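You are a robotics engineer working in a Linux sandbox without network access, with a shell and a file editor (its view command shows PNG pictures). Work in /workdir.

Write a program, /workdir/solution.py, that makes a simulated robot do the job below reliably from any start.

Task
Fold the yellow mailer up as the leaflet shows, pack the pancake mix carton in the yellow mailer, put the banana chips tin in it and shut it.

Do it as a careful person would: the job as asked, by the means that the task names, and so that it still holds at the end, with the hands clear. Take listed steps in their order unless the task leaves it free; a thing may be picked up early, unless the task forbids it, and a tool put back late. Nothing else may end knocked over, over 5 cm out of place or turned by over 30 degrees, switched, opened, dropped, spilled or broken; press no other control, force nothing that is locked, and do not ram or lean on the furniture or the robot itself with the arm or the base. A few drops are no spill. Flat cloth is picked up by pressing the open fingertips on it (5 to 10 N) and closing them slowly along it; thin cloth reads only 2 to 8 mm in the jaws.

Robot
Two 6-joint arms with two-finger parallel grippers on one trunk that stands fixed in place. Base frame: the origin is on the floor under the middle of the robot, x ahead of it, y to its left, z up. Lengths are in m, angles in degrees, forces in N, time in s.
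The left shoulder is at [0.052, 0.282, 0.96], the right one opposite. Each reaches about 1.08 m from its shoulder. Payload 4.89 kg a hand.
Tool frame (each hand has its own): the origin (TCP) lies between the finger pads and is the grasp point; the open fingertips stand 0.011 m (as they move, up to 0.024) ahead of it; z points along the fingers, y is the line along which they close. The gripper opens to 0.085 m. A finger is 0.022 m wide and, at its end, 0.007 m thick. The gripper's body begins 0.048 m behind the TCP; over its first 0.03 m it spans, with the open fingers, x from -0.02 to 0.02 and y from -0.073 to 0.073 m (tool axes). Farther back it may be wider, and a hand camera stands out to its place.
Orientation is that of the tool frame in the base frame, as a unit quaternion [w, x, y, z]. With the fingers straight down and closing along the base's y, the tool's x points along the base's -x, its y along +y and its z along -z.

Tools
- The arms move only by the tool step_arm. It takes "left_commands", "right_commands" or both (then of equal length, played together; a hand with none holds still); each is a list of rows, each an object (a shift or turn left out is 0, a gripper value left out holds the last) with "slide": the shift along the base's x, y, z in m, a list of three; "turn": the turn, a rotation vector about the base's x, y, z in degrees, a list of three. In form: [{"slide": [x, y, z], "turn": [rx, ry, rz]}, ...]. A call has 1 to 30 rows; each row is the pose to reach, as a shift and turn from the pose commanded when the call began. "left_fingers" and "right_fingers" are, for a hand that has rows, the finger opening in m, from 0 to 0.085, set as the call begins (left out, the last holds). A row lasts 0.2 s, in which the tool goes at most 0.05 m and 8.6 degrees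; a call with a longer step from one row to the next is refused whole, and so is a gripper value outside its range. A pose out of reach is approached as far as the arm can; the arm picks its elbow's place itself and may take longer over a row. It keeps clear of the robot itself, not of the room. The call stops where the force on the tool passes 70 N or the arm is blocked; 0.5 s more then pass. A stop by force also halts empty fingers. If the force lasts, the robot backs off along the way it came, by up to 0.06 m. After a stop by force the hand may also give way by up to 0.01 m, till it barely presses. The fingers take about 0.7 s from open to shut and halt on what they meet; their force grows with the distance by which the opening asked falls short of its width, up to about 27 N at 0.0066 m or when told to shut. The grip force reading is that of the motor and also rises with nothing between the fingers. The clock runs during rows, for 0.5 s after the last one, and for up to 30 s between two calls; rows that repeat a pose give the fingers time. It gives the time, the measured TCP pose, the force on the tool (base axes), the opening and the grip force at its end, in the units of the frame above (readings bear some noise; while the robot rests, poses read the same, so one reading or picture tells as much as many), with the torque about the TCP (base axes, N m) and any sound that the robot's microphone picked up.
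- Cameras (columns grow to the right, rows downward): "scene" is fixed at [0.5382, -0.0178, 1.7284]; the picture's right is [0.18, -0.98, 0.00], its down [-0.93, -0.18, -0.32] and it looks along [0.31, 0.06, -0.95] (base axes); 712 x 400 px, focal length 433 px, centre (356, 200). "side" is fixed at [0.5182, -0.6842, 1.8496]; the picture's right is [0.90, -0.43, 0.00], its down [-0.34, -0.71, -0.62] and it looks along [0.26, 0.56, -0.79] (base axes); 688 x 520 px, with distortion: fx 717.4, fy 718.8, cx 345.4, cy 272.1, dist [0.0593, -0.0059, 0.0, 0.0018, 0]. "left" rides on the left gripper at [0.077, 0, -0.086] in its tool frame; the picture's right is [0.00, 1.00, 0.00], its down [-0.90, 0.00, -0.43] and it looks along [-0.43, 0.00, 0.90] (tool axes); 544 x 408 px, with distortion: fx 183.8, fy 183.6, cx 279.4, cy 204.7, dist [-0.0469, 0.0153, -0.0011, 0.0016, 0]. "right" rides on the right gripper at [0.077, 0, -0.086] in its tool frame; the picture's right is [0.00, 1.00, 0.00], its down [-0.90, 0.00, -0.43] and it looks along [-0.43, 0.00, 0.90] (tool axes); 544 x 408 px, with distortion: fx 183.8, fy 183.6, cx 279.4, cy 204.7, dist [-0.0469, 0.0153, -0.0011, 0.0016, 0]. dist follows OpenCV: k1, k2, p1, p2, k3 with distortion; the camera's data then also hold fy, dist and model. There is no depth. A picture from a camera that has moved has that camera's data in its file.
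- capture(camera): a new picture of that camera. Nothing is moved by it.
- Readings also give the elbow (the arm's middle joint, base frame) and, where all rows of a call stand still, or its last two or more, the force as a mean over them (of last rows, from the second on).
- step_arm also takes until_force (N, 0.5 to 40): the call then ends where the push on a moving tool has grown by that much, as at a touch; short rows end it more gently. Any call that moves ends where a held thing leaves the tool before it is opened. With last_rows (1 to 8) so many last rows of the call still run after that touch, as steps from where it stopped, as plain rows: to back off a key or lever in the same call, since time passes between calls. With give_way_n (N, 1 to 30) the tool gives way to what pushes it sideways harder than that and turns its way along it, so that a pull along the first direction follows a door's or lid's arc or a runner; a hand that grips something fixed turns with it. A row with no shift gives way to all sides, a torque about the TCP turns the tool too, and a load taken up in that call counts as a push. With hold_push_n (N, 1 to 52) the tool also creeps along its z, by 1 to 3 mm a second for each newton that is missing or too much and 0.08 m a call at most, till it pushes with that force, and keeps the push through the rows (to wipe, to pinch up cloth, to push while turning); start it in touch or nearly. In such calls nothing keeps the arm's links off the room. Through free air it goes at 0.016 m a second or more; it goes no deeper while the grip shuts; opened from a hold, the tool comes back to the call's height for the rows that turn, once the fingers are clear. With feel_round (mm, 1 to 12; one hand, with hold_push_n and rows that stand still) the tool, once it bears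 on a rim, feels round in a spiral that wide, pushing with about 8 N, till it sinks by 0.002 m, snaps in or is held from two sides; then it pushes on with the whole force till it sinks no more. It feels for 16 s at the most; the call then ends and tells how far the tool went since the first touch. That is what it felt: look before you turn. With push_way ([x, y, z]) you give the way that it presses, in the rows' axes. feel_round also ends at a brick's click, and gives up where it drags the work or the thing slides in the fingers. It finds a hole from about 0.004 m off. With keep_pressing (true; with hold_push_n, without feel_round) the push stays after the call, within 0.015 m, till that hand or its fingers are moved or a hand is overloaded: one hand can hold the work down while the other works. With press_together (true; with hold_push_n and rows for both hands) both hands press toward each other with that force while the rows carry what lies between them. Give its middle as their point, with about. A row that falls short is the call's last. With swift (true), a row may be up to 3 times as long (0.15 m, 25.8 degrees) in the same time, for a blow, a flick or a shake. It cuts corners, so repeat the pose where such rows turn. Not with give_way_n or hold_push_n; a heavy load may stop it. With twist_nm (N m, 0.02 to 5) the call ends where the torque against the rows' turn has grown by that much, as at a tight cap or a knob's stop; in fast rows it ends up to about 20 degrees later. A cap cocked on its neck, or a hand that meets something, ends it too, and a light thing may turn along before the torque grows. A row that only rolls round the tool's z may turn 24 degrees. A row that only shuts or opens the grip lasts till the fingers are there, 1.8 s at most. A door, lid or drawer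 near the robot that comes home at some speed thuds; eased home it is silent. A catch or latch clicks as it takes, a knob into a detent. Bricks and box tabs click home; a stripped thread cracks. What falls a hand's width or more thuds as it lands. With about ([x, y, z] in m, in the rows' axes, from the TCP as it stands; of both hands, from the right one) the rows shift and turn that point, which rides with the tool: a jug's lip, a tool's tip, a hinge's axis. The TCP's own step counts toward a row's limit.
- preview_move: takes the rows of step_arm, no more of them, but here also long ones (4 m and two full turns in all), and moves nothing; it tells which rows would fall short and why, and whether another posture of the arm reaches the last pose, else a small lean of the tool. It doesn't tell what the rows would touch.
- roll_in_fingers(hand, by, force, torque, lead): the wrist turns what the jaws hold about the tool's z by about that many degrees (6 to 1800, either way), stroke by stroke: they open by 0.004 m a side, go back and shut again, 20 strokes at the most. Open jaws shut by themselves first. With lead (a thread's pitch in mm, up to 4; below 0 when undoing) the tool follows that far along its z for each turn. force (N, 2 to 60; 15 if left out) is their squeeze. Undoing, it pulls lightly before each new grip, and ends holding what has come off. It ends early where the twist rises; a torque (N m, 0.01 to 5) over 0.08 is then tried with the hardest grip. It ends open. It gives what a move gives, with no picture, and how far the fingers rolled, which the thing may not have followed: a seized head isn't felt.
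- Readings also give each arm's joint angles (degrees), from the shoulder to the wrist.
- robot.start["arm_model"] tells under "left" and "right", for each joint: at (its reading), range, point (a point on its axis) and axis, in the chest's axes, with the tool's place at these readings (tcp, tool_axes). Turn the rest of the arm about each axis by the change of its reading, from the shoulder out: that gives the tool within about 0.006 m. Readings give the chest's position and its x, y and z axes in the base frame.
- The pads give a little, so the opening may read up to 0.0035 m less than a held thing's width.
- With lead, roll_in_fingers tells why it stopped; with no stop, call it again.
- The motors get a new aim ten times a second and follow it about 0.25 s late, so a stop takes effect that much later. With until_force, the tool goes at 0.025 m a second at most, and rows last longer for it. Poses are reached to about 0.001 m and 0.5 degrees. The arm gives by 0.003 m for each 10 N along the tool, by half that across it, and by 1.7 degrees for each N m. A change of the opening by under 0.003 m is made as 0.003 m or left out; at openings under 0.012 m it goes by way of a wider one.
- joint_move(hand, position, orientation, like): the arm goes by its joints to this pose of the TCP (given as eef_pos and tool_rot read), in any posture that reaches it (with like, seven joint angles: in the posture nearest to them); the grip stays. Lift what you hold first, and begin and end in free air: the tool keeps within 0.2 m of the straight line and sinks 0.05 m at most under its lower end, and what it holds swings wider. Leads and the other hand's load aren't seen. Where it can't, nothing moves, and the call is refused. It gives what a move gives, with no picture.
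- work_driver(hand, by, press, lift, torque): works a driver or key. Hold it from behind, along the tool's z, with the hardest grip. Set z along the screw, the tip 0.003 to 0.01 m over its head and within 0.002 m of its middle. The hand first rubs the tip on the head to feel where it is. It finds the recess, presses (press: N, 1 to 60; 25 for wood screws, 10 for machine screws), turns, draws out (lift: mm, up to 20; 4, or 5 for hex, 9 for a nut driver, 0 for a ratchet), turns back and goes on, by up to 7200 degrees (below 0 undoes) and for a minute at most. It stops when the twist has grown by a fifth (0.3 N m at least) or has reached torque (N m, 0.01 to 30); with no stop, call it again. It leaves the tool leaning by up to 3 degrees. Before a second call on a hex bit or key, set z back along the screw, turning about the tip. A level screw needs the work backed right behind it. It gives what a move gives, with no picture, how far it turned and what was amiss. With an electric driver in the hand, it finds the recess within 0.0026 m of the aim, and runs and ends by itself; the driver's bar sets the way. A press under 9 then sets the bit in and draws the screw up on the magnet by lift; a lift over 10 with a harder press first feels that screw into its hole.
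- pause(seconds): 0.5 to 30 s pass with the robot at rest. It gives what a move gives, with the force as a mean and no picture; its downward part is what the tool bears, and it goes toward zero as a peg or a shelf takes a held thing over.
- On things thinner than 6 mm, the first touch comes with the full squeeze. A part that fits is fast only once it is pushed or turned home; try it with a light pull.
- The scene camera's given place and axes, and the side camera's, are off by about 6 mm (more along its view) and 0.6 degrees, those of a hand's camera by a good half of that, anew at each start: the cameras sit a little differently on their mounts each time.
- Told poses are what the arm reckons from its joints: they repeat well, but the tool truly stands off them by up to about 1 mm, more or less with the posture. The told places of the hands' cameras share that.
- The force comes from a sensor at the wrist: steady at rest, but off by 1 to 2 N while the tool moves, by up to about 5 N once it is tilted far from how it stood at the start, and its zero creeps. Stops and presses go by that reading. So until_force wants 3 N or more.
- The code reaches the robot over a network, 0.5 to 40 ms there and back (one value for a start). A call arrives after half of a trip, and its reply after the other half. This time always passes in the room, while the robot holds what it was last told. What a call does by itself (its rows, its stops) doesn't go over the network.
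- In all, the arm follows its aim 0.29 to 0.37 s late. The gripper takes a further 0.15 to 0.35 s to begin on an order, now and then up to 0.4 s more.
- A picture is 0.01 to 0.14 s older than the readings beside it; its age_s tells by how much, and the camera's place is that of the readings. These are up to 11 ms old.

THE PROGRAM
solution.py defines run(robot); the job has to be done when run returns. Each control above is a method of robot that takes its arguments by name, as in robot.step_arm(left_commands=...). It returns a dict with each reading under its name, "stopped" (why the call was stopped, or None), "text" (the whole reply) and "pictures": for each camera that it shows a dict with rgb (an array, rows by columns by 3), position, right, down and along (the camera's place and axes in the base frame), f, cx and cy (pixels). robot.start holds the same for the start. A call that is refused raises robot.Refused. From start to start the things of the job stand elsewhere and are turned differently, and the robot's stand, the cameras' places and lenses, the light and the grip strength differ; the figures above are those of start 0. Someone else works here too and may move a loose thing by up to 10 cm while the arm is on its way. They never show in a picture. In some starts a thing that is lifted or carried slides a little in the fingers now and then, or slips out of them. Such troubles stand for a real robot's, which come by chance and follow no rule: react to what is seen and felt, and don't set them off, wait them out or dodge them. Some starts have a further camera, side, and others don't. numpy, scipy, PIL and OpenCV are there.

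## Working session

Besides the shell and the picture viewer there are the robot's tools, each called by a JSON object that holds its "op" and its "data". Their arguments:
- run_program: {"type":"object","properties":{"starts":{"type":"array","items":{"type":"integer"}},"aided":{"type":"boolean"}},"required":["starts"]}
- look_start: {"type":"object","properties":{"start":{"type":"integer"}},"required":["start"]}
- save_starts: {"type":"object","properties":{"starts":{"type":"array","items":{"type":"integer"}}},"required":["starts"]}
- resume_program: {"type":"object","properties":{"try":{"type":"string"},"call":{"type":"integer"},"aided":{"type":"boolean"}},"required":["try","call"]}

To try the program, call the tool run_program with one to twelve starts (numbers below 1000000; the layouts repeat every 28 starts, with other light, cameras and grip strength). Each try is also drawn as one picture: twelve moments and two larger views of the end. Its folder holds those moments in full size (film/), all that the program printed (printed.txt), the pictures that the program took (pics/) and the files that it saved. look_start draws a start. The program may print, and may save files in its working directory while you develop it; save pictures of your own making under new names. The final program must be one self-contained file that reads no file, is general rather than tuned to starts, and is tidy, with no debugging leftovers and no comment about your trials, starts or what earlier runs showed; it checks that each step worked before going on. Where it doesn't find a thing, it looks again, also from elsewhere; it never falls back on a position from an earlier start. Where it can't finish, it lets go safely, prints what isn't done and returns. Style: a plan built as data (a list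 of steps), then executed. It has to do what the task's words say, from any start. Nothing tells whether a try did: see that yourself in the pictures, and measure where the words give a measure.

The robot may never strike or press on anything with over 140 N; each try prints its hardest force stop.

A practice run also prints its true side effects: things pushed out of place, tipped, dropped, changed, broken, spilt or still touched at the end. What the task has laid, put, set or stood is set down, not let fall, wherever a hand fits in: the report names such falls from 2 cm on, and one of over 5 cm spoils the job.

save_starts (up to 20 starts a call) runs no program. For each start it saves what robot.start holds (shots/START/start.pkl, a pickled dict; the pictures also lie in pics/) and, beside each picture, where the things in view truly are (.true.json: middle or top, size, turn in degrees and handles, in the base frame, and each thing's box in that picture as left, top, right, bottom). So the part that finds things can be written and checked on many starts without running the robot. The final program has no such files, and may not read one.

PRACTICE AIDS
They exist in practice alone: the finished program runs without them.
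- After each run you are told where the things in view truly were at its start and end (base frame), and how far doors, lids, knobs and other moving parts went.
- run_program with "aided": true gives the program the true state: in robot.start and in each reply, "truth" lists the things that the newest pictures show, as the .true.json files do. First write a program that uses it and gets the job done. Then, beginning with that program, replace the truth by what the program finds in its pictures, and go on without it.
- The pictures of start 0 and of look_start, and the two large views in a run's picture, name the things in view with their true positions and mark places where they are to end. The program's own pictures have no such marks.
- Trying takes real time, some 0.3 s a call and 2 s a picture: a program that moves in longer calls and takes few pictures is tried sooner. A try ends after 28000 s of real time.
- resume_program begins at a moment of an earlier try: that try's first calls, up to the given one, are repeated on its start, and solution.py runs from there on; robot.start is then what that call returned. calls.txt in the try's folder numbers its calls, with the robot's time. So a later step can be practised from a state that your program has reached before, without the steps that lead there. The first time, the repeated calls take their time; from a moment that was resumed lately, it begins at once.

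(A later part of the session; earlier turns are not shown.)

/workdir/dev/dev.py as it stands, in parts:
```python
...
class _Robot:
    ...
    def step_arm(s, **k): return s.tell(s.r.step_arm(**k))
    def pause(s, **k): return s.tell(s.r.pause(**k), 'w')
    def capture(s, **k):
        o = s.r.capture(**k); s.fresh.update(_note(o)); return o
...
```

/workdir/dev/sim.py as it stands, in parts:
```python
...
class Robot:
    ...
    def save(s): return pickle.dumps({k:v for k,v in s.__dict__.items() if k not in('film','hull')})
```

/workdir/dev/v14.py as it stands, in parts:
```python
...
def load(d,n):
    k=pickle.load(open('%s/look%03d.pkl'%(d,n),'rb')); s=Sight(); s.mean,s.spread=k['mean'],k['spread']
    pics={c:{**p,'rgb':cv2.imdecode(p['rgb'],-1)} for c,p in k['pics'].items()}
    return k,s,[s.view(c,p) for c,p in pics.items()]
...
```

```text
truly, at the end (base frame, m): yellow mailer right wall top middle [0.664, -0.047, 0.804], turned to 93.6 degrees (shut 90.0, open 0.0); yellow mailer right outer wall middle [0.664, -0.05, 0.773], turned to 89.6 degrees (shut 90.0, open 0.0); yellow mailer right lid wing middle [0.666, -0.037, 0.779], turned to 95.2 degrees (shut 90.0, open 0.0); yellow mailer left wall top middle [0.666, 0.123, 0.805], turned to 87.5 degrees (shut 90.0, open 0.0); yellow mailer left outer wall middle [0.666, 0.127, 0.773], turned to 89.6 degrees (shut 90.0, open 0.0); yellow mailer left lid wing middle [0.667, 0.113, 0.779], turned to 95.8 degrees (shut 90.0, open 0.0); yellow mailer left inner wall middle [0.666, 0.12, 0.774], turned to 91.8 degrees (shut 90.0, open 0.0); yellow mailer lid middle [0.665, 0.038, 0.802], turned to 91.5 degrees (shut 90.0, open 0.0); yellow mailer front wall middle [0.611, 0.039, 0.773], turned to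 89.3 degrees (shut 90.0, open 0.0); yellow mailer back wall middle [0.718, 0.038, 0.773], turned to 91.0 degrees (shut 90.0, open 0.0)
truly, parts that move: yellow mailer right front ear turns from 90 (shut) to 0 (open) degrees: -0 at the start, -69 to 149 on the way, 89.5 at the end; yellow mailer front wall turns from 90 (shut) to 0 (open) degrees: 0 at the start, -3 to 158.2 on the way, 89.3 at the end; yellow mailer right outer wall turns from 90 (shut) to 0 (open) degrees: -0 at the start, -0 to 90.4 on the way, 89.6 at the end; yellow mailer right wall top turns from 90 (shut) to 0 (open) degrees: 0 at the start, -0.1 to 93.8 on the way, 93.6 at the end; yellow mailer right inner wall turns from 90 (shut) to 0 (open) degrees: 0 at the start, 0 to 100.7 on the way, 85.7 at the end; yellow mailer left front ear turns from 90 (shut) to 0 (open) degrees: -0 at the start, -69 to 154.3 on the way, 89.5 at the end; yellow mailer right back ear turns from 90 (shut) to 0 (open) degrees: 0 at the start, -52 to 148.5 on the way, 89.5 at the end; yellow mailer left outer wall turns from 90 (shut) to 0 (open) degrees: -0 at the start, -0 to 90.4 on the way, 89.6 at the end
The mailer is folded, packed and shut.

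start 1034: the program ran to its end; ended at 512 s after 436 calls; force stops 0; side effects: none; picture: runs/037_start1034/film.png
truly, at the start (base frame, m): yellow mailer middle [0.756, -0.012, 0.741], turned -109.0 degrees; pancake mix carton middle [0.813, 0.29, 0.75], turned 134.0 degrees; yellow mailer inside top [0.76, -0.014, 0.743], turned -109.0 degrees; banana chips tin middle [0.786, -0.297, 0.749], turned -115.0 degrees; yellow mailer left front ear middle [0.711, 0.118, 0.741], turned to -0.0 degrees (shut 90.0, open 0.0); yellow mailer left inner wall middle [0.817, 0.167, 0.741], turned to 0.0 degrees (shut 90.0, open 0.0); yellow mailer left wall top middle [0.806, 0.134, 0.741], turned to 0.0 degrees (shut 90.0, open 0.0); yellow mailer right front ear middle [0.642, -0.088, 0.741], turned to -0.0 degrees (shut 90.0, open 0.0); yellow mailer right inner wall middle [0.695, -0.191, 0.741], turned to 0.0 degrees (shut 90.0, open 0.0); yellow mailer left outer wall middle [0.795, 0.101, 0.741], turned to -0.0 degrees (shut 90.0, open 0.0); yellow mailer right wall top middle [0.706, -0.159, 0.741], turned to 0.0 degrees (shut 90.0, open 0.0); yellow mailer right outer wall middle [0.718, -0.126, 0.741], turned to -0.0 degrees (shut 90.0, open 0.0); yellow mailer front wall middle [0.675, 0.015, 0.741], turned to 0.0 degrees (shut 90.0, open 0.0); yellow mailer right back ear middle [0.801, -0.142, 0.741], turned to 0.0 degrees (shut 90.0, open 0.0); yellow mailer left back ear middle [0.871, 0.064, 0.741], turned to 0.0 degrees (shut 90.0, open 0.0)
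truly, at the end (base frame, m): yellow mailer right wall top middle [0.666, -0.046, 0.805], turned to 89.7 degrees (shut 90.0, open 0.0); yellow mailer right outer wall middle [0.666, -0.049, 0.773], turned to 89.6 degrees (shut 90.0, open 0.0); yellow mailer right inner wall middle [0.666, -0.042, 0.774], turned to 89.6 degrees (shut 90.0, open 0.0); yellow mailer right lid wing middle [0.667, -0.036, 0.779], turned to 94.6 degrees (shut 90.0, open 0.0); yellow mailer left wall top middle [0.67, 0.124, 0.805], turned to 88.1 degrees (shut 90.0, open 0.0); yellow mailer left outer wall middle [0.67, 0.128, 0.773], turned to 89.6 degrees (shut 90.0, open 0.0); yellow mailer left lid wing middle [0.671, 0.114, 0.779], turned to 95.8 degrees (shut 90.0, open 0.0); yellow mailer left inner wall middle [0.67, 0.12, 0.774], turned to 91.3 degrees (shut 90.0, open 0.0); yellow mailer lid middle [0.669, 0.039, 0.802], turned to 91.5 degrees (shut 90.0, open 0.0); yellow mailer front wall middle [0.614, 0.04, 0.773], turned to 89.3 degrees (shut 90.0, open 0.0); yellow mailer tuck flap middle [0.617, 0.04, 0.772], turned to 88.1 degrees (shut 90.0, open 0.0); yellow mailer back wall middle [0.722, 0.038, 0.773], turned to 91.0 degrees (shut 90.0, open 0.0)
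truly, parts that move: yellow mailer left front ear turns from 90 (shut) to 0 (open) degrees: -0 at the start, -68 to 152 on the way, 89.5 at the end; yellow mailer left inner wall turns from 90 (shut) to 0 (open) degrees: 0 at the start, 0 to 107.6 on the way, 91.3 at the end; yellow mailer left wall top turns from 90 (shut) to 0 (open) degrees: 0 at the start, 0 to 99.5 on the way, 88.1 at the end; yellow mailer right front ear turns from 90 (shut) to 0 (open) degrees: -0 at the start, -68 to 148 on the way, 89.6 at the end; yellow mailer right inner wall turns from 90 (shut) to 0 (open) degrees: 0 at the start, 0 to 104.4 on the way, 89.6 at the end; yellow mailer left outer wall turns from 90 (shut) to 0 (open) degrees: -0 at the start, -0 to 90.4 on the way, 89.6 at the end; yellow mailer right wall top turns from 90 (shut) to 0 (open) degrees: 0 at the start, -0.1 to 90.8 on the way, 89.7 at the end; yellow mailer right outer wall turns from 90 (shut) to 0 (open) degrees: -0 at the start, -0 to 90.4 on the way, 89.6 at the end
The mailer is folded, packed and shut.

start 1039: the program ran to its end; ended at 503 s after 429 calls; force stops 0; side effects: none; picture: runs/037_start1039/film.png
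truly, at the start (base frame, m): yellow mailer middle [0.769, -0.078, 0.741], turned -91.0 degrees; pancake mix carton middle [0.85, 0.322, 0.75], turned 67.0 degrees; yellow mailer inside top [0.773, -0.078, 0.743], turned -91.0 degrees; banana chips tin middle [0.883, -0.321, 0.749], turned -85.0 degrees; yellow mailer right inner wall middle [0.766, -0.267, 0.741], turned to 0.0 degrees (shut 90.0, open 0.0); yellow mailer right front ear middle [0.683, -0.185, 0.741], turned to -0.0 degrees (shut 90.0, open 0.0); yellow mailer right wall top middle [0.767, -0.232, 0.741], turned to 0.0 degrees (shut 90.0, open 0.0); yellow mailer right outer wall middle [0.767, -0.198, 0.741], turned to -0.0 degrees (shut 90.0, open 0.0); yellow mailer right back ear middle [0.851, -0.187, 0.741], turned to 0.0 degrees (shut 90.0, open 0.0); yellow mailer front wall middle [0.684, -0.076, 0.741], turned to 0.0 degrees (shut 90.0, open 0.0); yellow mailer left front ear middle [0.686, 0.032, 0.741], turned to -0.0 degrees (shut 90.0, open 0.0); yellow mailer back wall middle [0.854, -0.079, 0.741], turned to -0.0 degrees (shut 90.0, open 0.0); yellow mailer right lid wing middle [0.937, -0.18, 0.741], turned to 0.0 degrees (shut 90.0, open 0.0); yellow mailer left inner wall middle [0.771, 0.111, 0.741], turned to 0.0 degrees (shut 90.0, open 0.0); yellow mailer left wall top middle [0.771, 0.077, 0.741], turned to 0.0 degrees (shut 90.0, open 0.0); yellow mailer left outer wall middle [0.77, 0.042, 0.741], turned to -0.0 degrees (shut 90.0, open 0.0)
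truly, at the end (base frame, m): yellow mailer middle [0.716, 0.04, 0.741], turned -90.0 degrees; yellow mailer right wall top middle [0.716, -0.045, 0.804], turned to 91.4 degrees (shut 90.0, open 0.0); yellow mailer right outer wall middle [0.716, -0.048, 0.773], turned to 89.6 degrees (shut 90.0, open 0.0); yellow mailer right inner wall middle [0.716, -0.041, 0.773], turned to 87.9 degrees (shut 90.0, open 0.0); yellow mailer right lid wing middle [0.717, -0.034, 0.779], turned to 96.5 degrees (shut 90.0, open 0.0); yellow mailer left wall top middle [0.716, 0.125, 0.804], turned to 93.8 degrees (shut 90.0, open 0.0); yellow mailer left outer wall middle [0.716, 0.129, 0.773], turned to 89.6 degrees (shut 90.0, open 0.0); yellow mailer left lid wing middle [0.717, 0.115, 0.779], turned to 96.5 degrees (shut 90.0, open 0.0); yellow mailer left inner wall middle [0.716, 0.122, 0.773], turned to 85.6 degrees (shut 90.0, open 0.0); yellow mailer lid middle [0.716, 0.04, 0.802], turned to 91.5 degrees (shut 90.0, open 0.0); yellow mailer front wall middle [0.661, 0.04, 0.773], turned to 89.4 degrees (shut 90.0, open 0.0); yellow mailer back wall middle [0.769, 0.04, 0.773], turned to 91.0 degrees (shut 90.0, open 0.0)
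truly, parts that move: yellow mailer right inner wall turns from 90 (shut) to 0 (open) degrees: 0 at the start, 0 to 100.9 on the way, 87.9 at the end; yellow mailer right front ear turns from 90 (shut) to 0 (open) degrees: -0 at the start, -69.1 to 149 on the way, 89.5 at the end; yellow mailer right wall top turns from 90 (shut) to 0 (open) degrees: 0 at the start, -0.1 to 95.5 on the way, 91.4 at the end; yellow mailer right outer wall turns from 90 (shut) to 0 (open) degrees: -0 at the start, -0 to 90.5 on the way, 89.6 at the end; yellow mailer right back ear turns from 90 (shut) to 0 (open) degrees: 0 at the start, -52.4 to 147.9 on the way, 89.5 at the end; yellow mailer front wall turns from 90 (shut) to 0 (open) degrees: 0 at the start, -2.9 to 158.2 on the way, 89.4 at the end; yellow mailer left front ear turns from 90 (shut) to 0 (open) degrees: -0 at the start, -69.1 to 154.1 on the way, 89.5 at the end; yellow mailer back wall turns from 90 (shut) to 0 (open) degrees: -0 at the start, -0.3 to 153.1 on the way, 91 at the end
The mailer is folded, packed and shut.

start 1042: the program ran to its end; ended at 495 s after 429 calls; force stops 0; side effects: none; picture: runs/037_start1042/film.png
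truly, at the start (base frame, m): yellow mailer middle [0.743, -0.029, 0.741], turned -109.0 degrees; pancake mix carton middle [0.83, 0.332, 0.75], turned 107.0 degrees; yellow mailer inside top [0.747, -0.03, 0.743], turned -109.0 degrees; banana chips tin middle [0.797, -0.268, 0.749], turned -63.0 degrees; yellow mailer right inner wall middle [0.681, -0.207, 0.741], turned to 0.0 degrees (shut 90.0, open 0.0); yellow mailer right wall top middle [0.692, -0.175, 0.741], turned to 0.0 degrees (shut 90.0, open 0.0); yellow mailer right outer wall middle [0.704, -0.142, 0.741], turned to -0.0 degrees (shut 90.0, open 0.0); yellow mailer right back ear middle [0.787, -0.159, 0.741], turned to 0.0 degrees (shut 90.0, open 0.0); yellow mailer right front ear middle [0.628, -0.104, 0.741], turned to -0.0 degrees (shut 90.0, open 0.0); yellow mailer right lid wing middle [0.871, -0.179, 0.741], turned to 0.0 degrees (shut 90.0, open 0.0); yellow mailer back wall middle [0.824, -0.057, 0.741], turned to -0.0 degrees (shut 90.0, open 0.0); yellow mailer front wall middle [0.663, -0.001, 0.741], turned to 0.0 degrees (shut 90.0, open 0.0); cutlery drawer middle [0.33, 0.838, 0.738], slid to 0.0 (shut 0.0, open 0.34); yellow mailer lid middle [0.903, -0.084, 0.741], turned to -0.0 degrees (shut 90.0, open 0.0); yellow mailer tuck flap middle [0.979, -0.111, 0.741], turned to -0.0 degrees (shut 90.0, open 0.0); yellow mailer left back ear middle [0.859, 0.046, 0.741], turned to 0.0 degrees (shut 90.0, open 0.0)
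truly, at the end (base frame, m): yellow mailer middle [0.67, 0.039, 0.741], turned -92.0 degrees; yellow mailer right wall top middle [0.668, -0.046, 0.804], turned to 92.8 degrees (shut 90.0, open 0.0); yellow mailer right outer wall middle [0.668, -0.049, 0.773], turned to 89.6 degrees (shut 90.0, open 0.0); yellow mailer right inner wall middle [0.668, -0.042, 0.773], turned to 86.5 degrees (shut 90.0, open 0.0); yellow mailer right lid wing middle [0.669, -0.035, 0.779], turned to 96.4 degrees (shut 90.0, open 0.0); yellow mailer left wall top middle [0.673, 0.125, 0.804], turned to 93.7 degrees (shut 90.0, open 0.0); yellow mailer left outer wall middle [0.673, 0.128, 0.773], turned to 89.6 degrees (shut 90.0, open 0.0); yellow mailer left lid wing middle [0.674, 0.114, 0.779], turned to 96.2 degrees (shut 90.0, open 0.0); yellow mailer left inner wall middle [0.673, 0.121, 0.773], turned to 85.6 degrees (shut 90.0, open 0.0); yellow mailer lid middle [0.671, 0.039, 0.802], turned to 91.5 degrees (shut 90.0, open 0.0); yellow mailer front wall middle [0.616, 0.041, 0.773], turned to 89.3 degrees (shut 90.0, open 0.0); yellow mailer back wall middle [0.724, 0.038, 0.773], turned to 91.0 degrees (shut 90.0, open 0.0)
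truly, parts that move: yellow mailer right inner wall turns from 90 (shut) to 0 (open) degrees: 0 at the start, 0 to 107.6 on the way, 86.5 at the end; yellow mailer right wall top turns from 90 (shut) to 0 (open) degrees: 0 at the start, -0.1 to 94 on the way, 92.8 at the end; yellow mailer right outer wall turns from 90 (shut) to 0 (open) degrees: -0 at the start, -0 to 90.4 on the way, 89.6 at the end; yellow mailer right back ear turns from 90 (shut) to 0 (open) degrees: 0 at the start, -53 to 150.9 on the way, 89.5 at the end; yellow mailer right front ear turns from 90 (shut) to 0 (open) degrees: -0 at the start, -69.8 to 148.4 on the way, 89.7 at the end; yellow mailer right lid wing turns from 90 (shut) to 0 (open) degrees: 0 at the start, 0 to 164.8 on the way, 96.4 at the end; yellow mailer back wall turns from 90 (shut) to 0 (open) degrees: -0 at the start, -0.4 to 153.3 on the way, 91 at the end; yellow mailer front wall turns from 90 (shut) to 0 (open) degrees: 0 at the start, -3.2 to 158.5 on the way, 89.3 at the end
The mailer is folded, packed and shut.
```

```bash
cd /workdir; md5sum solution.py; ls runs/037_start1018 runs/037_start1018/film; ls runs/037_start1018/pics | tail -20; sed -n 300,400p runs/037_start1018/calls.txt | cut -c1-260
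```

```text
10a98e165063f205f72d9d9af383e3b4  solution.py
runs/037_start1018:
calls.txt
film
film.png
pics
printed.txt
solution.py

runs/037_start1018/film:
00_0s.png
01_45s.png
02_159s.png
03_258s.png
04_298s.png
05_318s.png
06_333s.png
07_341s.png
08_351s.png
09_359s.png
10_369s.png
11_390s.png
473_left.json
473_left.png
474_right.json
474_right.png
476_scene.json
476_scene.png
477_side.json
477_side.png
478_left.json
478_left.png
479_right.json
479_right.png
481_scene.json
481_scene.png
482_side.json
482_side.png
483_left.json
483_left.png
484_right.json
484_right.png
300 310.3 s step_arm
301 310.3 s capture
302 310.4 s capture
303 310.4 s capture
304 310.4 s capture
305 312.3 s step_arm
306 312.3 s capture
307 312.4 s capture
308 312.4 s capture
309 312.4 s capture
310 314.5 s step_arm
311 316.5 s step_arm
312 317.7 s step_arm
313 317.7 s capture
314 317.7 s capture
315 317.8 s capture
316 317.8 s capture
317 318.3 s capture
318 318.4 s capture
319 318.4 s capture
320 318.4 s capture
321 319.7 s step_arm
322 319.7 s capture
323 319.8 s capture
324 319.8 s capture
325 319.8 s capture
326 320.7 s step_arm
327 320.7 s capture
328 320.8 s capture
329 320.8 s capture
330 320.8 s capture
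331 322.7 s step_arm
332 322.7 s capture
333 322.7 s capture
334 322.8 s capture
335 322.8 s capture
336 324.9 s step_arm
337 326.9 s step_arm
338 328.1 s step_arm
339 328.1 s capture
340 328.1 s capture
341 328.2 s capture
342 328.2 s capture
343 328.7 s capture
344 328.8 s capture
345 328.8 s capture
346 328.8 s capture
347 330.1 s step_arm
348 330.1 s capture
349 330.2 s capture
350 330.2 s capture
351 330.2 s capture
352 331.2 s step_arm
353 331.2 s capture
354 331.2 s capture
355 331.2 s capture
356 331.2 s capture
357 333.2 s step_arm
358 333.2 s capture
359 333.2 s capture
360 333.2 s capture
361 333.2 s capture
362 335.2 s step_arm
363 337.0 s step_arm
364 338.2 s step_arm
365 338.2 s capture
366 338.2 s capture
367 338.2 s capture
368 338.3 s capture
369 338.8 s capture
370 338.8 s capture
371 338.8 s capture
372 338.9 s capture
373 340.2 s step_arm
374 340.2 s capture
375 340.2 s capture
376 340.2 s capture
377 340.2 s capture
378 341.2 s step_arm
379 341.2 s capture
380 341.2 s capture
381 341.2 s capture
382 341.3 s capture
383 343.2 s step_arm
384 343.2 s capture
385 343.2 s capture
386 343.2 s capture
387 343.2 s capture
388 345.4 s step_arm
389 347.4 s step_arm
390 348.6 s step_arm
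391 348.6 s capture
392 348.6 s capture
393 348.6 s capture
394 348.6 s capture
395 349.2 s capture
396 349.2 s capture
397 349.2 s capture
398 349.2 s capture
399 350.6 s step_arm
400 350.6 s capture
```

View /workdir/runs/037_start1018/film.png

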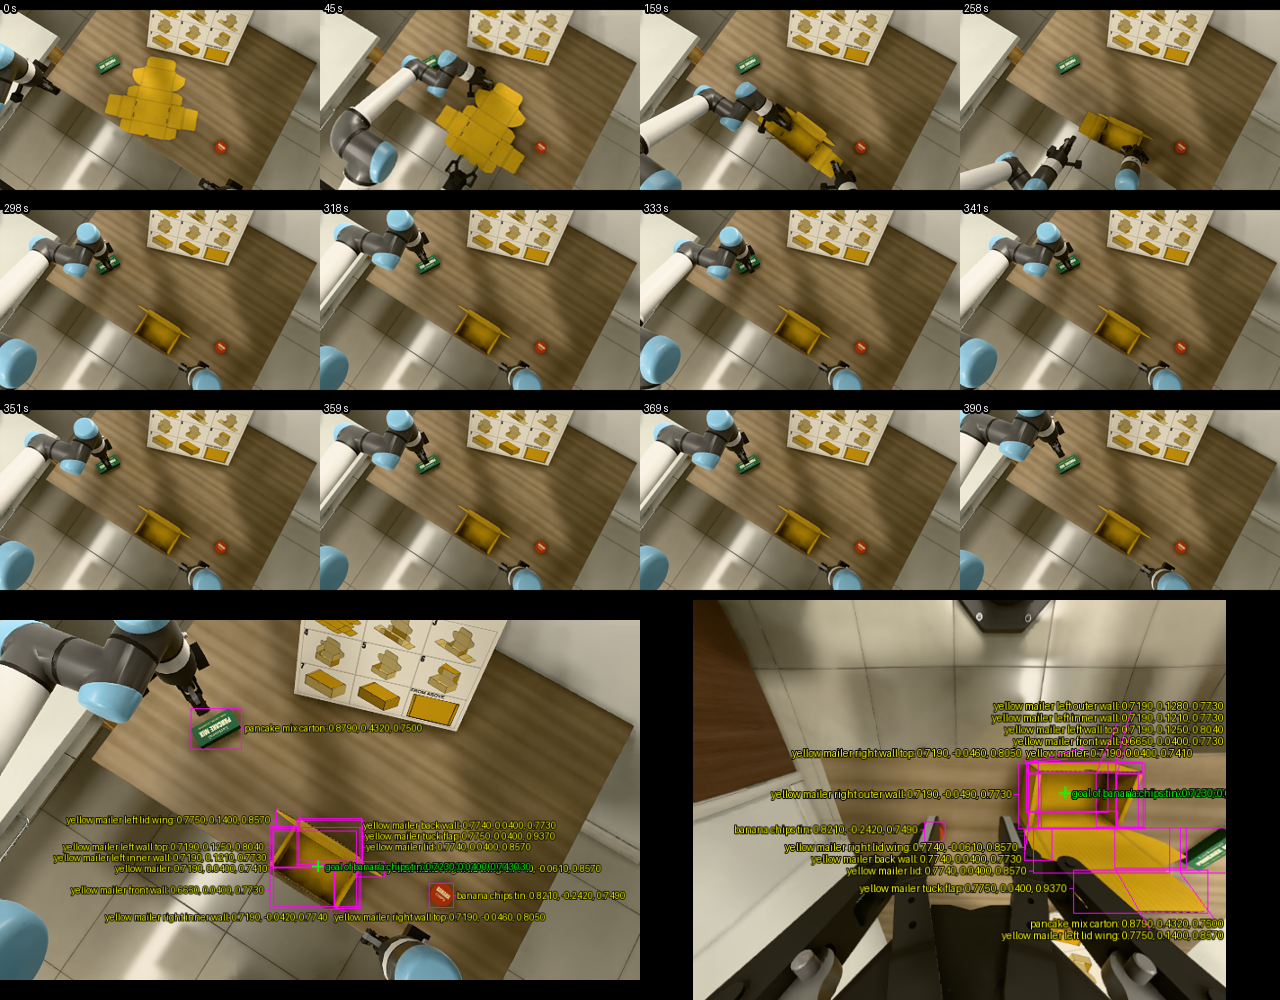

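```bash
cd /workdir; cat > solution.py <<'E'
def run(robot):
    r = robot.start
    print('start', r['left_eef_pos'], r['left_gripper_width'], r['left_grip_force'])
    still = [{'slide': [0, 0, 0]}] * 4
    for w in (0.053, 0.080, 0.054, 0.080, 0.052, 0.080, 0.051, 0.080):
        r = robot.step_arm(left_commands=still, left_fingers=w)
        print(w, r['left_gripper_width'], r['left_grip_force'], r['left_wrist_force'], r['stopped'])
        if w < 0.06:
            print('   ', r['text'][:300].replace('\n', ' | '))
            r = robot.pause(seconds=1)
            print('   later', r['left_gripper_width'], r['left_grip_force'])
    r = robot.step_arm(left_commands=[{'slide': [0, 0, 0.04]}, {'slide': [0, 0, 0.08]}])
    for w in (0.053, 0.080, 0.050, 0.080):
        r = robot.step_arm(left_commands=still, left_fingers=w)
        print('empty', w, r['left_gripper_width'], r['left_grip_force'])
E
grep -h -i "set_fingers\|grip" runs/036_start101/printed.txt | head -20; cat dev/sum.sh; cat dev/dev.py
```

```text
#!/bin/bash
# sum.sh RUN : short digest of every start of a run
for d in /workdir/runs/$1_start*; do python3 - $d <<'P'
import sys,re,numpy as np
d=sys.argv[1]; L=open(d+'/log.txt').read().split('\n')
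E=np.array([[float(x) for x in re.search(r'err \[(.*?)\]',l)[1].split()] for l in L if l.startswith('LOOK') and 'err' in l][4:] or [[0,0,0]])
F=[float(re.search(r'fit (\S+)',l)[1]) for l in L if l.startswith('LOOK')]
st=[l.split()[0] for l in L if 'STOPPED' in l]; S=[l for l in L if l.startswith('=====')]
cnt=lambda t:sum(l.startswith('LOOK') and t in l for l in L)
print(d.split('_')[-1],'steps',len(S),' '.join(S[-1].split()[-4:])[:22],'maxerr',abs(E).max(0),'minfit',min(F),'looks',len(F),'sq',cnt('square_up'),'ear',cnt('fold_ear'),'wing',cnt('fold_wing'),'pack',cnt('pack'),'stops',st)
P
done


# ======== development wrapper (not part of the final program)
import inspect, pickle, os, time
np.set_printoptions(precision=1, suppress=True, linewidth=200)
_LOG = open('log.txt', 'w')
def log(*a): print(*a, file=_LOG, flush=True)
_JOB = [None]
_T, _OLD, _N, _REPLIES, _EV = {}, {}, [0], [], []
def _short(n): return ''.join(w[0] for w in n.split()) if ' ' in n else n
def _note(o):
    t = o.get('truth'); got = {}
    if t:
        for x in (t['things'] if isinstance(t, dict) else t): got[x['name'].replace('yellow mailer ', '').replace('lid wing', 'wing')] = x
    _T.update(got); return got
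def _where():
    st = [f for f in inspect.stack(0)[2:] if f.function in {s[1].__name__ for s in PLAN}]
    return '%s:%d' % (st[-1].function, st[-1].lineno - globals()[st[-1].function].__code__.co_firstlineno) if st else '?'
def _I(v): return ','.join('%d' % round(x) for x in v)
class _Robot:
    def __init__(s, r): s.r = r; s.start = r.start; s.Refused = r.Refused; s.job = None; _note(r.start)
    def tell(s, o, tag=''):
        _note(o); _REPLIES.append((_where(), {k: v for k, v in o.items() if k != 'pictures'})); j = s.job
        now = {n: round(v['now']) for n, v in _T.items() if 'now' in v}; ch = ' '.join('%s=%d' % (_short(n), v) for n, v in now.items() if abs(v - _OLD.get(n, 0)) > 1)
        _OLD.update({n: v for n, v in now.items() if abs(v - _OLD.get(n, 0)) > 1}); m = _T.get('yellow mailer')
        e = _I((j.axes.T @ (np.array(m['centre']) * 1000 - j.origin))[:2]) + ' %.0f' % ((m['yaw'] - j.sight['yaw'] + 180) % 360 - 180) + (' tilt%d' % m['tilt'] if m['tilt'] else '') if m else ''
        heard = [l for l in o['text'].split('\n') if 'heard' in l]
        log(' ', _where() + tag, '|', ch, '|', e, 'L' + _I(j.axes.T @ o['left_wrist_force']), 'R' + _I(j.axes.T @ o['right_wrist_force']),
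            'w%.1f,%.1f' % (o['left_gripper_width'] * 1000, o['right_gripper_width'] * 1000), *heard, 'STOPPED ' + o['stopped'] if o['stopped'] else '')
        return o
    def step_arm(s, **k): return s.tell(s.r.step_arm(**k))
    def pause(s, **k): return s.tell(s.r.pause(**k), 'w')
    def capture(s, **k):
        o = s.r.capture(**k); s.fresh.update(_note(o)); return o
    def __getattr__(s, n): return getattr(s.r, n)
def _true_state():
    m = _T['yellow mailer']
    return np.array([m['centre'][0] * 1000, m['centre'][1] * 1000, m['yaw'], *[_T[n]['now'] if n in _T else 0 for n in CREASES]])
_look, _locate, _run = Job.look, Job.sees_mailer, run
def look(job):
    job.robot.fresh = {}; views = _look(job); _N[0] += 1
    pics = {v.camera: {**v.picture, 'rgb': cv2.imencode('.png', v.picture['rgb'])[1]} for v in views}
    pickle.dump(dict(tag=_where(), pics=pics, truth=dict(_T), fresh=list(job.robot.fresh), mean=job.sight.mean, spread=job.sight.spread, events=list(_EV), edge=job.edge,
                     aim=job.arms.aim, reply={k: v for k, v in job.arms.reply.items() if k != 'pictures'}), open('look%03d.pkl' % _N[0], 'wb')); _EV.clear()
    return views
def locate(job, *a, **k):
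    t0 = time.process_time(); out = _locate(job, *a, **k); s = job.sight
    if _T:
        t = _true_state(); e = s.mean[:len(STATE)] - t; e[2] = (e[2] + 180) % 360 - 180; e[:2] = (job.axes.T @ [*e[:2], 0])[:2]
        log('LOOK', _N[0], _where(), 'err', e[:3], ' '.join('%s%+d' % (_short(n), round(x)) for n, x in zip(CREASES, e[3:]) if abs(x) > 5 and n in job.robot.fresh), 'fit', '%.2f' % s.share, '%.1fs' % (time.process_time() - t0))
        if DRIVE == 'truth':
            s.mean[:len(STATE)] = t
    else:
        log('LOOK', _N[0], _where(), s.mean[:3], ' '.join('%s=%d' % (_short(n), round(x)) for n, x in zip(CREASES, s.mean[3:]) if abs(x - _OLD.get(n, 0)) > 1.5), 'fit', '%.2f' % s.share); _OLD.update(zip(CREASES, s.mean[3:]))
    return out
Job.look, Job.sees_mailer = look, locate
_find = Job.find
def find(job, thing, floor=0, *a):
    f = _find(job, thing, floor, *a); t = _T.get(thing.name)
    log('  FIND', thing.colour, floor, f and (f[0], round(f[1])), *(('true', np.array(t['centre']) * 1000, t['yaw'], t.get('tilt')) if t else ())); return f
Job.find = find
for _n in ('expect', 'loosen'):
    def _w(s, *a, _f=getattr(Sight, _n), _n=_n): (_EV.append((_n, *a)) if s is _JOB[0].sight else 0); return _f(s, *a)
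    setattr(Sight, _n, _w)
_init = Job.__init__
def _ji(job, robot):
    _init(job, robot); robot.job = job; _JOB[0] = job
    if RESUME:
        d = pickle.load(open(RESUME[0], 'rb')); job.sight, job.edge, job.lane = Sight(), d['edge'], d['lane']; job.sight.mean, job.sight.spread = d['mean'], d['spread']; job.arms.aim = d['aim']; job.cameras = d['cameras']
Job.__init__ = _ji
def _staged(i, f):
    def g(job, *a):
        pickle.dump(dict(edge=job.edge, lane=job.lane, mean=job.sight.mean, spread=job.sight.spread, aim=job.arms.aim, cameras=job.cameras), open('stage%02d.pkl' % i, 'wb'))
        log('=====', i, f.__name__, str(a)[:20], 'time', job.arms.reply['time_s'], 'edge', job.edge, 'lane', job.lane); return f(job, *a)
    g.__name__ = f.__name__; return g
PLAN = [(s[0], _staged(i, s[1]), *s[2:]) for i, s in enumerate(PLAN)][FIRST:LAST]
def run(robot):
    try: _run(_Robot(robot))
    finally: pickle.dump(_REPLIES, open('replies.pkl', 'wb'))
_glimpse = Job.glimpse
def glimpse(job, thing):
    g = _glimpse(job, thing); log('  GLIMPSE', thing.colour, g); return g
Job.glimpse = glimpse
```

{"op": "resume_program", "data": {"try": "runs/037_start1018", "call": 309}}

```text
start 1018: the program ran to its end; ended at 342 s after 17 calls; force stops 0; side effects: none; picture: runs/038_start1018/film.png
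truly, at the start (base frame, m): yellow mailer middle [0.791, 0.12, 0.741], turned -69.0 degrees; pancake mix carton middle [0.878, 0.431, 0.75], turned 153.0 degrees; yellow mailer inside top [0.794, 0.122, 0.743], turned -69.0 degrees; banana chips tin middle [0.821, -0.242, 0.749], turned -97.0 degrees; yellow mailer left inner wall middle [0.724, 0.297, 0.741], turned to 0.0 degrees (shut 90.0, open 0.0); yellow mailer left wall top middle [0.736, 0.265, 0.741], turned to 0.0 degrees (shut 90.0, open 0.0); yellow mailer left outer wall middle [0.748, 0.233, 0.741], turned to -0.0 degrees (shut 90.0, open 0.0); yellow mailer left front ear middle [0.674, 0.192, 0.741], turned to -0.0 degrees (shut 90.0, open 0.0); yellow mailer right front ear middle [0.75, -0.011, 0.741], turned to -0.0 degrees (shut 90.0, open 0.0); yellow mailer left back ear middle [0.831, 0.252, 0.741], turned to 0.0 degrees (shut 90.0, open 0.0); yellow mailer right inner wall middle [0.858, -0.057, 0.741], turned to 0.0 degrees (shut 90.0, open 0.0); yellow mailer right wall top middle [0.845, -0.025, 0.741], turned to 0.0 degrees (shut 90.0, open 0.0); yellow mailer left lid wing middle [0.914, 0.274, 0.741], turned to 0.0 degrees (shut 90.0, open 0.0); yellow mailer right outer wall middle [0.833, 0.008, 0.741], turned to -0.0 degrees (shut 90.0, open 0.0)
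truly, at the end (base frame, m): yellow mailer middle [0.719, 0.04, 0.741], turned -90.0 degrees; pancake mix carton middle [0.878, 0.431, 0.75], turned 153.0 degrees; yellow mailer inside top [0.723, 0.04, 0.743], turned -90.0 degrees; banana chips tin middle [0.821, -0.242, 0.749], turned -97.0 degrees; yellow mailer right lid wing middle [0.774, -0.061, 0.857], turned to 0.0 degrees (shut 90.0, open 0.0); yellow mailer right wall top middle [0.719, -0.046, 0.805], turned to 85.8 degrees (shut 90.0, open 0.0); yellow mailer right front ear middle [0.688, -0.045, 0.772], turned to 89.5 degrees (shut 90.0, open 0.0); yellow mailer right outer wall middle [0.719, -0.049, 0.773], turned to 89.6 degrees (shut 90.0, open 0.0); yellow mailer right inner wall middle [0.719, -0.042, 0.774], turned to 93.6 degrees (shut 90.0, open 0.0); yellow mailer right back ear middle [0.75, -0.046, 0.772], turned to 89.5 degrees (shut 90.0, open 0.0); yellow mailer tuck flap middle [0.775, 0.04, 0.937], turned to 0.8 degrees (shut 90.0, open 0.0); yellow mailer lid middle [0.774, 0.04, 0.857], turned to 0.3 degrees (shut 90.0, open 0.0); yellow mailer front wall middle [0.665, 0.04, 0.773], turned to 89.2 degrees (shut 90.0, open 0.0); yellow mailer back wall middle [0.774, 0.04, 0.773], turned to 89.2 degrees (shut 90.0, open 0.0); yellow mailer left lid wing middle [0.775, 0.14, 0.857], turned to 0.1 degrees (shut 90.0, open 0.0); yellow mailer left wall top middle [0.719, 0.125, 0.804], turned to 90.5 degrees (shut 90.0, open 0.0)
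truly, parts that move: yellow mailer left inner wall turns from 90 (shut) to 0 (open) degrees: 0 at the start, 0 to 109.3 on the way, 88.9 at the end; yellow mailer left wall top turns from 90 (shut) to 0 (open) degrees: 0 at the start, 0 to 99.3 on the way, 90.5 at the end; yellow mailer left outer wall turns from 90 (shut) to 0 (open) degrees: -0 at the start, -0 to 90.4 on the way, 89.6 at the end; yellow mailer left front ear turns from 90 (shut) to 0 (open) degrees: -0 at the start, -68.7 to 150.1 on the way, 89.5 at the end; yellow mailer right front ear turns from 90 (shut) to 0 (open) degrees: -0 at the start, -68.7 to 149.6 on the way, 89.5 at the end; yellow mailer left back ear turns from 90 (shut) to 0 (open) degrees: 0 at the start, -48.6 to 149.5 on the way, 89.5 at the end; yellow mailer right inner wall turns from 90 (shut) to 0 (open) degrees: 0 at the start, 0 to 111.6 on the way, 93.6 at the end; yellow mailer right wall top turns from 90 (shut) to 0 (open) degrees: 0 at the start, -0.1 to 90.6 on the way, 85.8 at the end
start [0.8787, 0.4307, 0.7699] 0.0804 0.1
0.053 0.0537 0.1 [-1.2, 0.3, 0.1] None
    time_s: 314.2 | left_eef_pos: [0.8787, 0.4307, 0.7699] | left_tool_rot: [0.001, 0.237, 0.972, 0.001] | left_wrist_force: [-1.2, 0.3, 0.1] | left_mean force: [-1.22, 0.42, 0.34] | left_torque: [-0.06, -0.18, 0.0] | left_gripper_width: 0.0537 | left_grip_force: 0.1 | left_joint angles: [-10.1, 57.3, 0.0, 59.7, 117.2,
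   later 0.0537 0.9
0.08 0.0804 0.0 [-1.1, 0.4, 0.5] None
0.054 0.0543 0.2 [-1.3, 0.4, 0.3] None
    time_s: 319.5 | left_eef_pos: [0.8787, 0.4307, 0.7699] | left_tool_rot: [0.001, 0.237, 0.972, 0.001] | left_wrist_force: [-1.3, 0.4, 0.3] | left_mean force: [-1.2, 0.46, 0.4] | left_torque: [-0.06, -0.19, -0.01] | left_gripper_width: 0.0543 | left_grip_force: 0.2 | left_joint angles: [-10.1, 57.3, 0.0, 59.7, 117.2,
   later 0.0543 0.1
0.08 0.0804 0.0 [-1.2, 0.5, 0.4] None
0.052 0.0612 1.2 [-1.3, 0.4, 0.4] stopped in row 4 (left hand): the held thing left the tool; the commanded pose is now the measured one
    time_s: 324.9 | left_eef_pos: [0.8787, 0.4306, 0.7701] | left_tool_rot: [0.0, 0.237, 0.972, 0.002] | left_wrist_force: [-1.3, 0.4, 0.4] | left_mean force: [-1.24, 0.45, 0.58] | left_torque: [-0.07, -0.19, -0.01] | left_gripper_width: 0.0612 | left_grip_force: 1.2 | left_joint angles: [-10.1, 57.3, 0.0, 59.6, 117.1,
   later 0.0528 0.0
0.08 0.0807 0.0 [-1.2, 0.5, 0.5] None
0.051 0.0519 2.0 [-1.2, 0.4, 0.2] None
    time_s: 329.9 | left_eef_pos: [0.8787, 0.4306, 0.7701] | left_tool_rot: [0.0, 0.237, 0.972, 0.002] | left_wrist_force: [-1.2, 0.4, 0.2] | left_mean force: [-1.21, 0.38, 0.39] | left_torque: [-0.07, -0.2, -0.02] | left_gripper_width: 0.0519 | left_grip_force: 2.0 | left_joint angles: [-10.1, 57.3, 0.0, 59.6, 117.1, 
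   later 0.0519 2.3
0.08 0.0801 0.0 [-1.3, 0.4, 0.4] None
empty 0.053 0.0531 0.1
empty 0.08 0.0801 0.0
empty 0.05 0.0501 0.0
empty 0.08 0.0801 0.1
```

```bash
cd /workdir; cp dev/final_candidate.py solution.py; python - <<'E'
import pickle,glob,json
for d in sorted(glob.glob('runs/0[23]*_start*')):
    try: R=pickle.load(open(d+'/replies.pkl','rb'))
    except Exception as e: continue
    out=[]
    for w,r in R:
        if w.startswith('pack'):
            for h in ('left','right'):
                o=r[h+'_gripper_width']*1000
                if 48<o<57.5: out.append('%s%.1f/%.1f%s'%(h[0],o,r[h+'_grip_force'],'!' if r['stopped'] else ''))
    if out: print(d[5:],' '.join(out))
for s in (0,10,38,5,17):
    for f in glob.glob(f'shots/{s}/pics/*scene.true.json'):
        t=json.load(open(f)); t=t['things'] if isinstance(t,dict) else t
        print(s,[(x['name'],x.get('size')) for x in t if 'mailer' not in x['name']])
E
```

```text
020_start0 l54.8/4.1 l54.8/4.2 l54.8/4.4 l54.8/4.3 l54.8/3.8 r52.7/17.5 r52.7/17.8 r52.7/17.3 r52.7/17.8 r52.7/17.9
020_start15 l54.8/5.0 l54.8/3.8 l54.8/3.5 l54.8/4.2 l54.8/3.7 r52.8/17.4 r52.8/17.3 r52.8/17.3 r52.8/16.6 r52.8/17.3
020_start2 l54.7/4.2 l53.1/0.1! l54.7/3.6 l54.7/3.6 l54.7/3.9 l54.7/3.2 l54.7/3.9 r53.8/18.3 r53.8/17.9 r53.8/18.0 r53.8/18.1 r53.8/17.8
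020_start26 l54.8/6.0 l54.8/6.1 l54.8/5.4 l54.8/5.6 l54.8/5.3 r53.1/18.1 r53.1/17.9 r53.1/17.8 r53.1/18.3 r53.1/17.8
020_start3 l54.3/8.4 l54.3/8.2 l54.3/8.2 l54.3/8.5 l54.3/8.3 r53.1/18.8 r53.1/19.1 r53.1/18.4 r53.1/18.2 r53.1/18.7
020_start5 l54.7/3.2 l54.7/2.7 l54.7/3.4 l54.7/3.4 l54.7/3.2 r53.2/17.6 r53.2/17.4 r53.2/17.7 r53.2/18.3 r53.2/17.8
021_start10 l54.7/3.3 l54.7/4.1 l54.7/4.3 l54.7/3.5 l54.7/4.1 r53.1/18.1 r53.1/18.3 r53.1/18.8 r53.1/18.4 r53.1/18.4
021_start11 l54.4/5.3 l54.4/4.6 l54.4/5.5 l54.4/4.9 l54.4/4.6 r53.3/18.6 r53.3/18.4 r53.3/18.4 r53.3/18.8 r53.3/19.2
021_start13 l54.7/5.1 l54.7/4.9 l54.7/5.7 l54.7/5.0 l54.7/5.0 r52.9/17.9 r52.9/17.9 r52.9/17.7 r52.9/18.1 r52.9/18.1
021_start4 l54.5/7.1 l54.5/6.8 l54.5/6.9 l54.5/7.2 l54.5/7.4 r53.6/19.0 r53.6/19.2 r53.1/18.4 r53.1/18.1 r53.1/17.7
021_start6 l54.7/5.1 l54.7/5.1 l54.7/5.4 l54.7/5.5 l54.7/5.9 r52.9/20.1 r52.9/20.2 r52.9/20.3 r52.9/19.9 r52.9/20.2
021_start7 l54.7/5.6 l54.7/5.1 l54.7/5.5 l54.7/5.0 l54.7/4.7 r53.6/17.2 r53.6/17.5 r53.6/18.0 r53.6/17.1 r53.6/17.1
021_start9 l54.8/5.2 l54.8/5.5 l54.8/5.6 l54.8/5.5 l54.8/5.4 r53.6/17.2 r53.6/17.2 r49.6/0.0! r53.2/16.6 r53.2/15.9 r53.2/16.5 r53.2/16.8 r53.2/16.4
025_start44 l54.2/6.2 l54.2/5.9 l54.2/5.6 l54.2/5.9 l54.2/5.7 r53.0/19.5 r53.0/19.5 r53.0/19.5 r53.0/19.0 r53.0/19.0
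025_start45 l54.8/5.0 l54.8/5.0 l54.8/4.4 l54.8/4.2 l54.8/5.1 r53.6/16.9 r53.6/16.6 r53.6/16.8 r50.4/0.1! r52.8/17.0 r52.8/16.8 r52.8/16.8 r52.8/16.4 r52.8/16.7
025_start46 l54.7/4.8 l54.7/5.2 l54.7/5.0 l54.7/5.0 l54.7/4.8 r53.3/18.2 r53.3/18.8 r53.3/18.5 r53.3/18.2 r53.3/18.2
025_start47 l54.9/3.9 l54.9/4.1 l54.9/3.5 l54.9/3.7 l54.9/3.8 r53.2/17.8 r53.2/17.5 r53.2/18.3 r53.2/18.2 r53.2/17.9
025_start48 l54.8/4.3 l54.8/3.7 l54.8/3.7 l54.8/4.0 l54.8/4.2! r53.5/18.7 r53.5/18.8 r53.5/18.6 r53.5/18.6 r53.5/18.4
025_start49 l54.8/4.0 l54.8/4.0 l54.8/4.0 l54.8/4.2 l54.8/4.4 r53.1/18.5 r53.1/19.0 r53.1/18.1 r53.1/17.9 r53.1/18.4
025_start50 l54.8/5.8 l54.8/6.0 l54.8/5.9 l54.8/6.1 l54.8/6.0 r53.2/17.9 r53.2/18.1 r53.2/17.5 r53.2/18.0 r53.2/18.6
025_start51 l54.3/6.2 l54.3/5.8 l54.3/5.8 l54.3/6.2 l54.3/6.1 r52.8/17.5 r52.8/17.5 r52.8/17.6 r52.8/18.0 r52.8/18.0
026_start52 l54.9/5.0 l53.2/0.1! l54.9/4.8 l54.9/4.6 l54.9/4.8 l54.9/4.4 l54.9/5.2 r53.6/16.7 r49.7/0.1! r53.2/21.2 r53.2/21.6 r53.2/21.5 r53.2/21.3 r53.2/21.3
026_start55 l54.8/3.2 l54.8/3.7 l54.8/3.8 l54.8/4.0 l54.8/3.8! r53.3/5.8 r53.3/5.2 r50.0/0.1! r52.9/4.9 r52.9/5.9 r50.0/0.0! r52.9/5.3 r52.9/5.5 r52.9/5.5 r52.9/5.5 r52.9/5.6
026_start57 l54.7/3.6 l54.7/3.4 l54.7/3.3 l54.7/3.1 l54.7/3.8! r53.2/18.7 r53.2/19.2 r53.2/18.3 r53.2/18.5 r53.2/18.5
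026_start64 l54.9/3.4 l54.9/3.2 l54.9/2.6 l54.9/3.2 l54.9/3.1 r53.6/17.0 r53.6/17.3 r53.6/16.9 r53.6/17.1 r53.6/17.7
026_start68 l54.7/2.8 l54.7/3.3 l54.7/2.4 l54.7/3.2 l54.7/2.6 r53.3/17.4 r53.3/17.8 r53.3/17.9 r53.3/18.3 r53.3/17.9
026_start70 l54.9/2.4 l54.9/1.7 l54.9/2.4 l54.9/2.0 l54.9/1.9 r53.5/6.3 r53.5/6.1 r53.5/5.8 r53.5/6.0 r53.5/7.1
027_start48 l54.8/4.3 l54.8/4.4 l54.8/3.9 l54.8/3.6 l50.5/0.1 l54.8/3.9 l54.8/3.4 l54.8/3.2 l54.8/3.4 l54.8/3.9 r53.5/18.4 r53.5/18.6 r53.5/18.7 r53.5/17.7 r50.5/0.0
028_start48 l54.8/4.5 l54.8/4.1 l54.8/4.4 l54.8/4.1 l50.5/0.1
030_start48 l54.8/3.8 l54.8/4.5 l54.8/4.4 l54.8/4.6 l50.5/0.1
031_start48 l54.8/4.4 l54.8/4.4 l54.8/4.3 l54.8/3.6 l50.5/0.1
032_start48 l54.8/3.8 l54.8/4.4 l54.8/4.3 l54.8/4.5 l50.5/0.1 r53.5/18.8 r53.5/18.5 r53.5/18.3 r53.5/18.1 r50.5/0.1 r53.5/18.6 r53.5/18.6 r53.5/18.7 r53.5/18.1 r53.5/18.1
033_start48 l54.8/3.9 l54.8/4.6 l54.8/4.1 l54.8/3.8 l50.5/0.1
034_start48 l54.8/4.5 l54.8/4.0 l54.8/4.3 l54.8/4.0 l50.5/0.1
035_start48 l54.8/3.8 l54.8/4.4 l54.8/4.3 l54.8/4.5 l50.5/0.1 l54.8/4.9 l54.8/4.8 l54.8/4.3 l54.8/4.6 l54.8/5.3 r53.5/18.4 r53.5/19.0 r53.5/18.2 r53.5/18.4 r50.5/0.0
036_start101 l54.9/3.9 l54.9/3.6 l54.9/3.6 l54.9/3.5 l54.9/3.9 r53.7/18.4 r53.7/18.4 r53.7/18.1 r53.1/17.4 r53.1/17.2
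036_start114 l54.8/3.7 l54.8/3.9 l54.8/2.9 l54.8/3.9 l54.8/3.6 r53.6/20.8 r53.6/20.6 r53.6/20.9 r53.6/20.4 r53.6/20.3
036_start127 l54.8/3.4 l54.8/3.6 l54.8/3.1 l54.8/3.2 l54.8/3.6 r53.2/4.4 r53.2/4.1 r53.2/4.0 r53.2/3.7 r53.2/4.1
036_start140 l54.8/5.1 l54.8/5.2 l54.8/5.0 l54.8/5.3 l54.8/5.2 r53.1/18.6 r53.1/18.9 r53.1/18.8 r53.1/18.1 r53.1/18.5
036_start153 l54.9/4.4 l54.9/4.2 l54.9/4.4 l54.9/4.2 l54.9/4.1 r53.2/18.5 r53.2/18.2 r53.2/18.6 r53.2/18.4 r53.2/18.6
036_start166 l54.4/6.4 l54.4/5.7 l54.4/6.3 l54.4/5.8 l54.4/6.5 r53.2/19.0 r53.2/18.9 r53.2/18.8 r53.2/18.9 r53.2/19.0
036_start179 l54.7/4.7 l54.7/4.7 l54.7/4.5 l54.7/4.1 l54.7/5.0 r53.3/20.0 r53.3/19.8 r50.0/0.0! r53.3/20.3 r53.3/19.9 r53.3/20.6 r53.3/20.8 r53.3/19.5
036_start192 l54.8/5.0 l54.8/5.1 l54.8/5.4 l54.8/5.2 l54.8/5.3 r53.2/20.5 r53.2/20.6 r53.2/20.7 r53.2/20.7 r53.2/21.0
0 [('pancake mix carton', [0.11, 0.055, 0.02]), ('banana chips tin', [0.054, 0.054, 0.018])]
10 [('pancake mix carton', [0.11, 0.055, 0.02]), ('banana chips tin', [0.054, 0.054, 0.018]), ('cutlery drawer', None)]
38 [('pancake mix carton', [0.11, 0.055, 0.02]), ('banana chips tin', [0.054, 0.054, 0.018])]
5 [('pancake mix carton', [0.11, 0.055, 0.02]), ('banana chips tin', [0.054, 0.054, 0.018])]
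17 [('pancake mix carton', [0.11, 0.055, 0.02]), ('banana chips tin', [0.054, 0.054, 0.018])]
```

```bash
cd /workdir; cat > solution.py <<'E'
import numpy as np
from PIL import Image
def run(robot):
    r = robot.start
    still = [{'slide': [0, 0, 0]}] * 4
    def show(tag, r):
        t = r.get('truth') or []
        t = t['things'] if isinstance(t, dict) else t
        c = [(x['centre'], x['yaw'], x.get('tilt'), x.get('size')) for x in t if 'carton' in x['name']]
        print(tag, r['left_eef_pos'], r['left_gripper_width'], r['left_grip_force'], r['left_wrist_force'], r['stopped'], c)
    def pic(n):
        o = robot.capture(camera='left'); Image.fromarray(o['pictures']['left']['rgb']).resize((1088, 816)).save(n + '.png')
    show('start', r); pic('a_open')
    for w in (0.053, 0.051, 0.049):
        r = robot.step_arm(left_commands=still, left_fingers=w); show(w, r); pic('b_%d' % (w * 1000))
        r = robot.step_arm(left_commands=[{'slide': [0, 0, 0.005]}, {'slide': [0, 0, 0.01]}]); show(' up', r); pic('c_%d' % (w * 1000))
        r = robot.step_arm(left_commands=[{'slide': [0, 0, -0.005]}, {'slide': [0, 0, -0.01]}]); show(' down', r)
        r = robot.step_arm(left_commands=still * 2, left_fingers=0.08); show(' open', r)
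E
```

```text
(no output)
```

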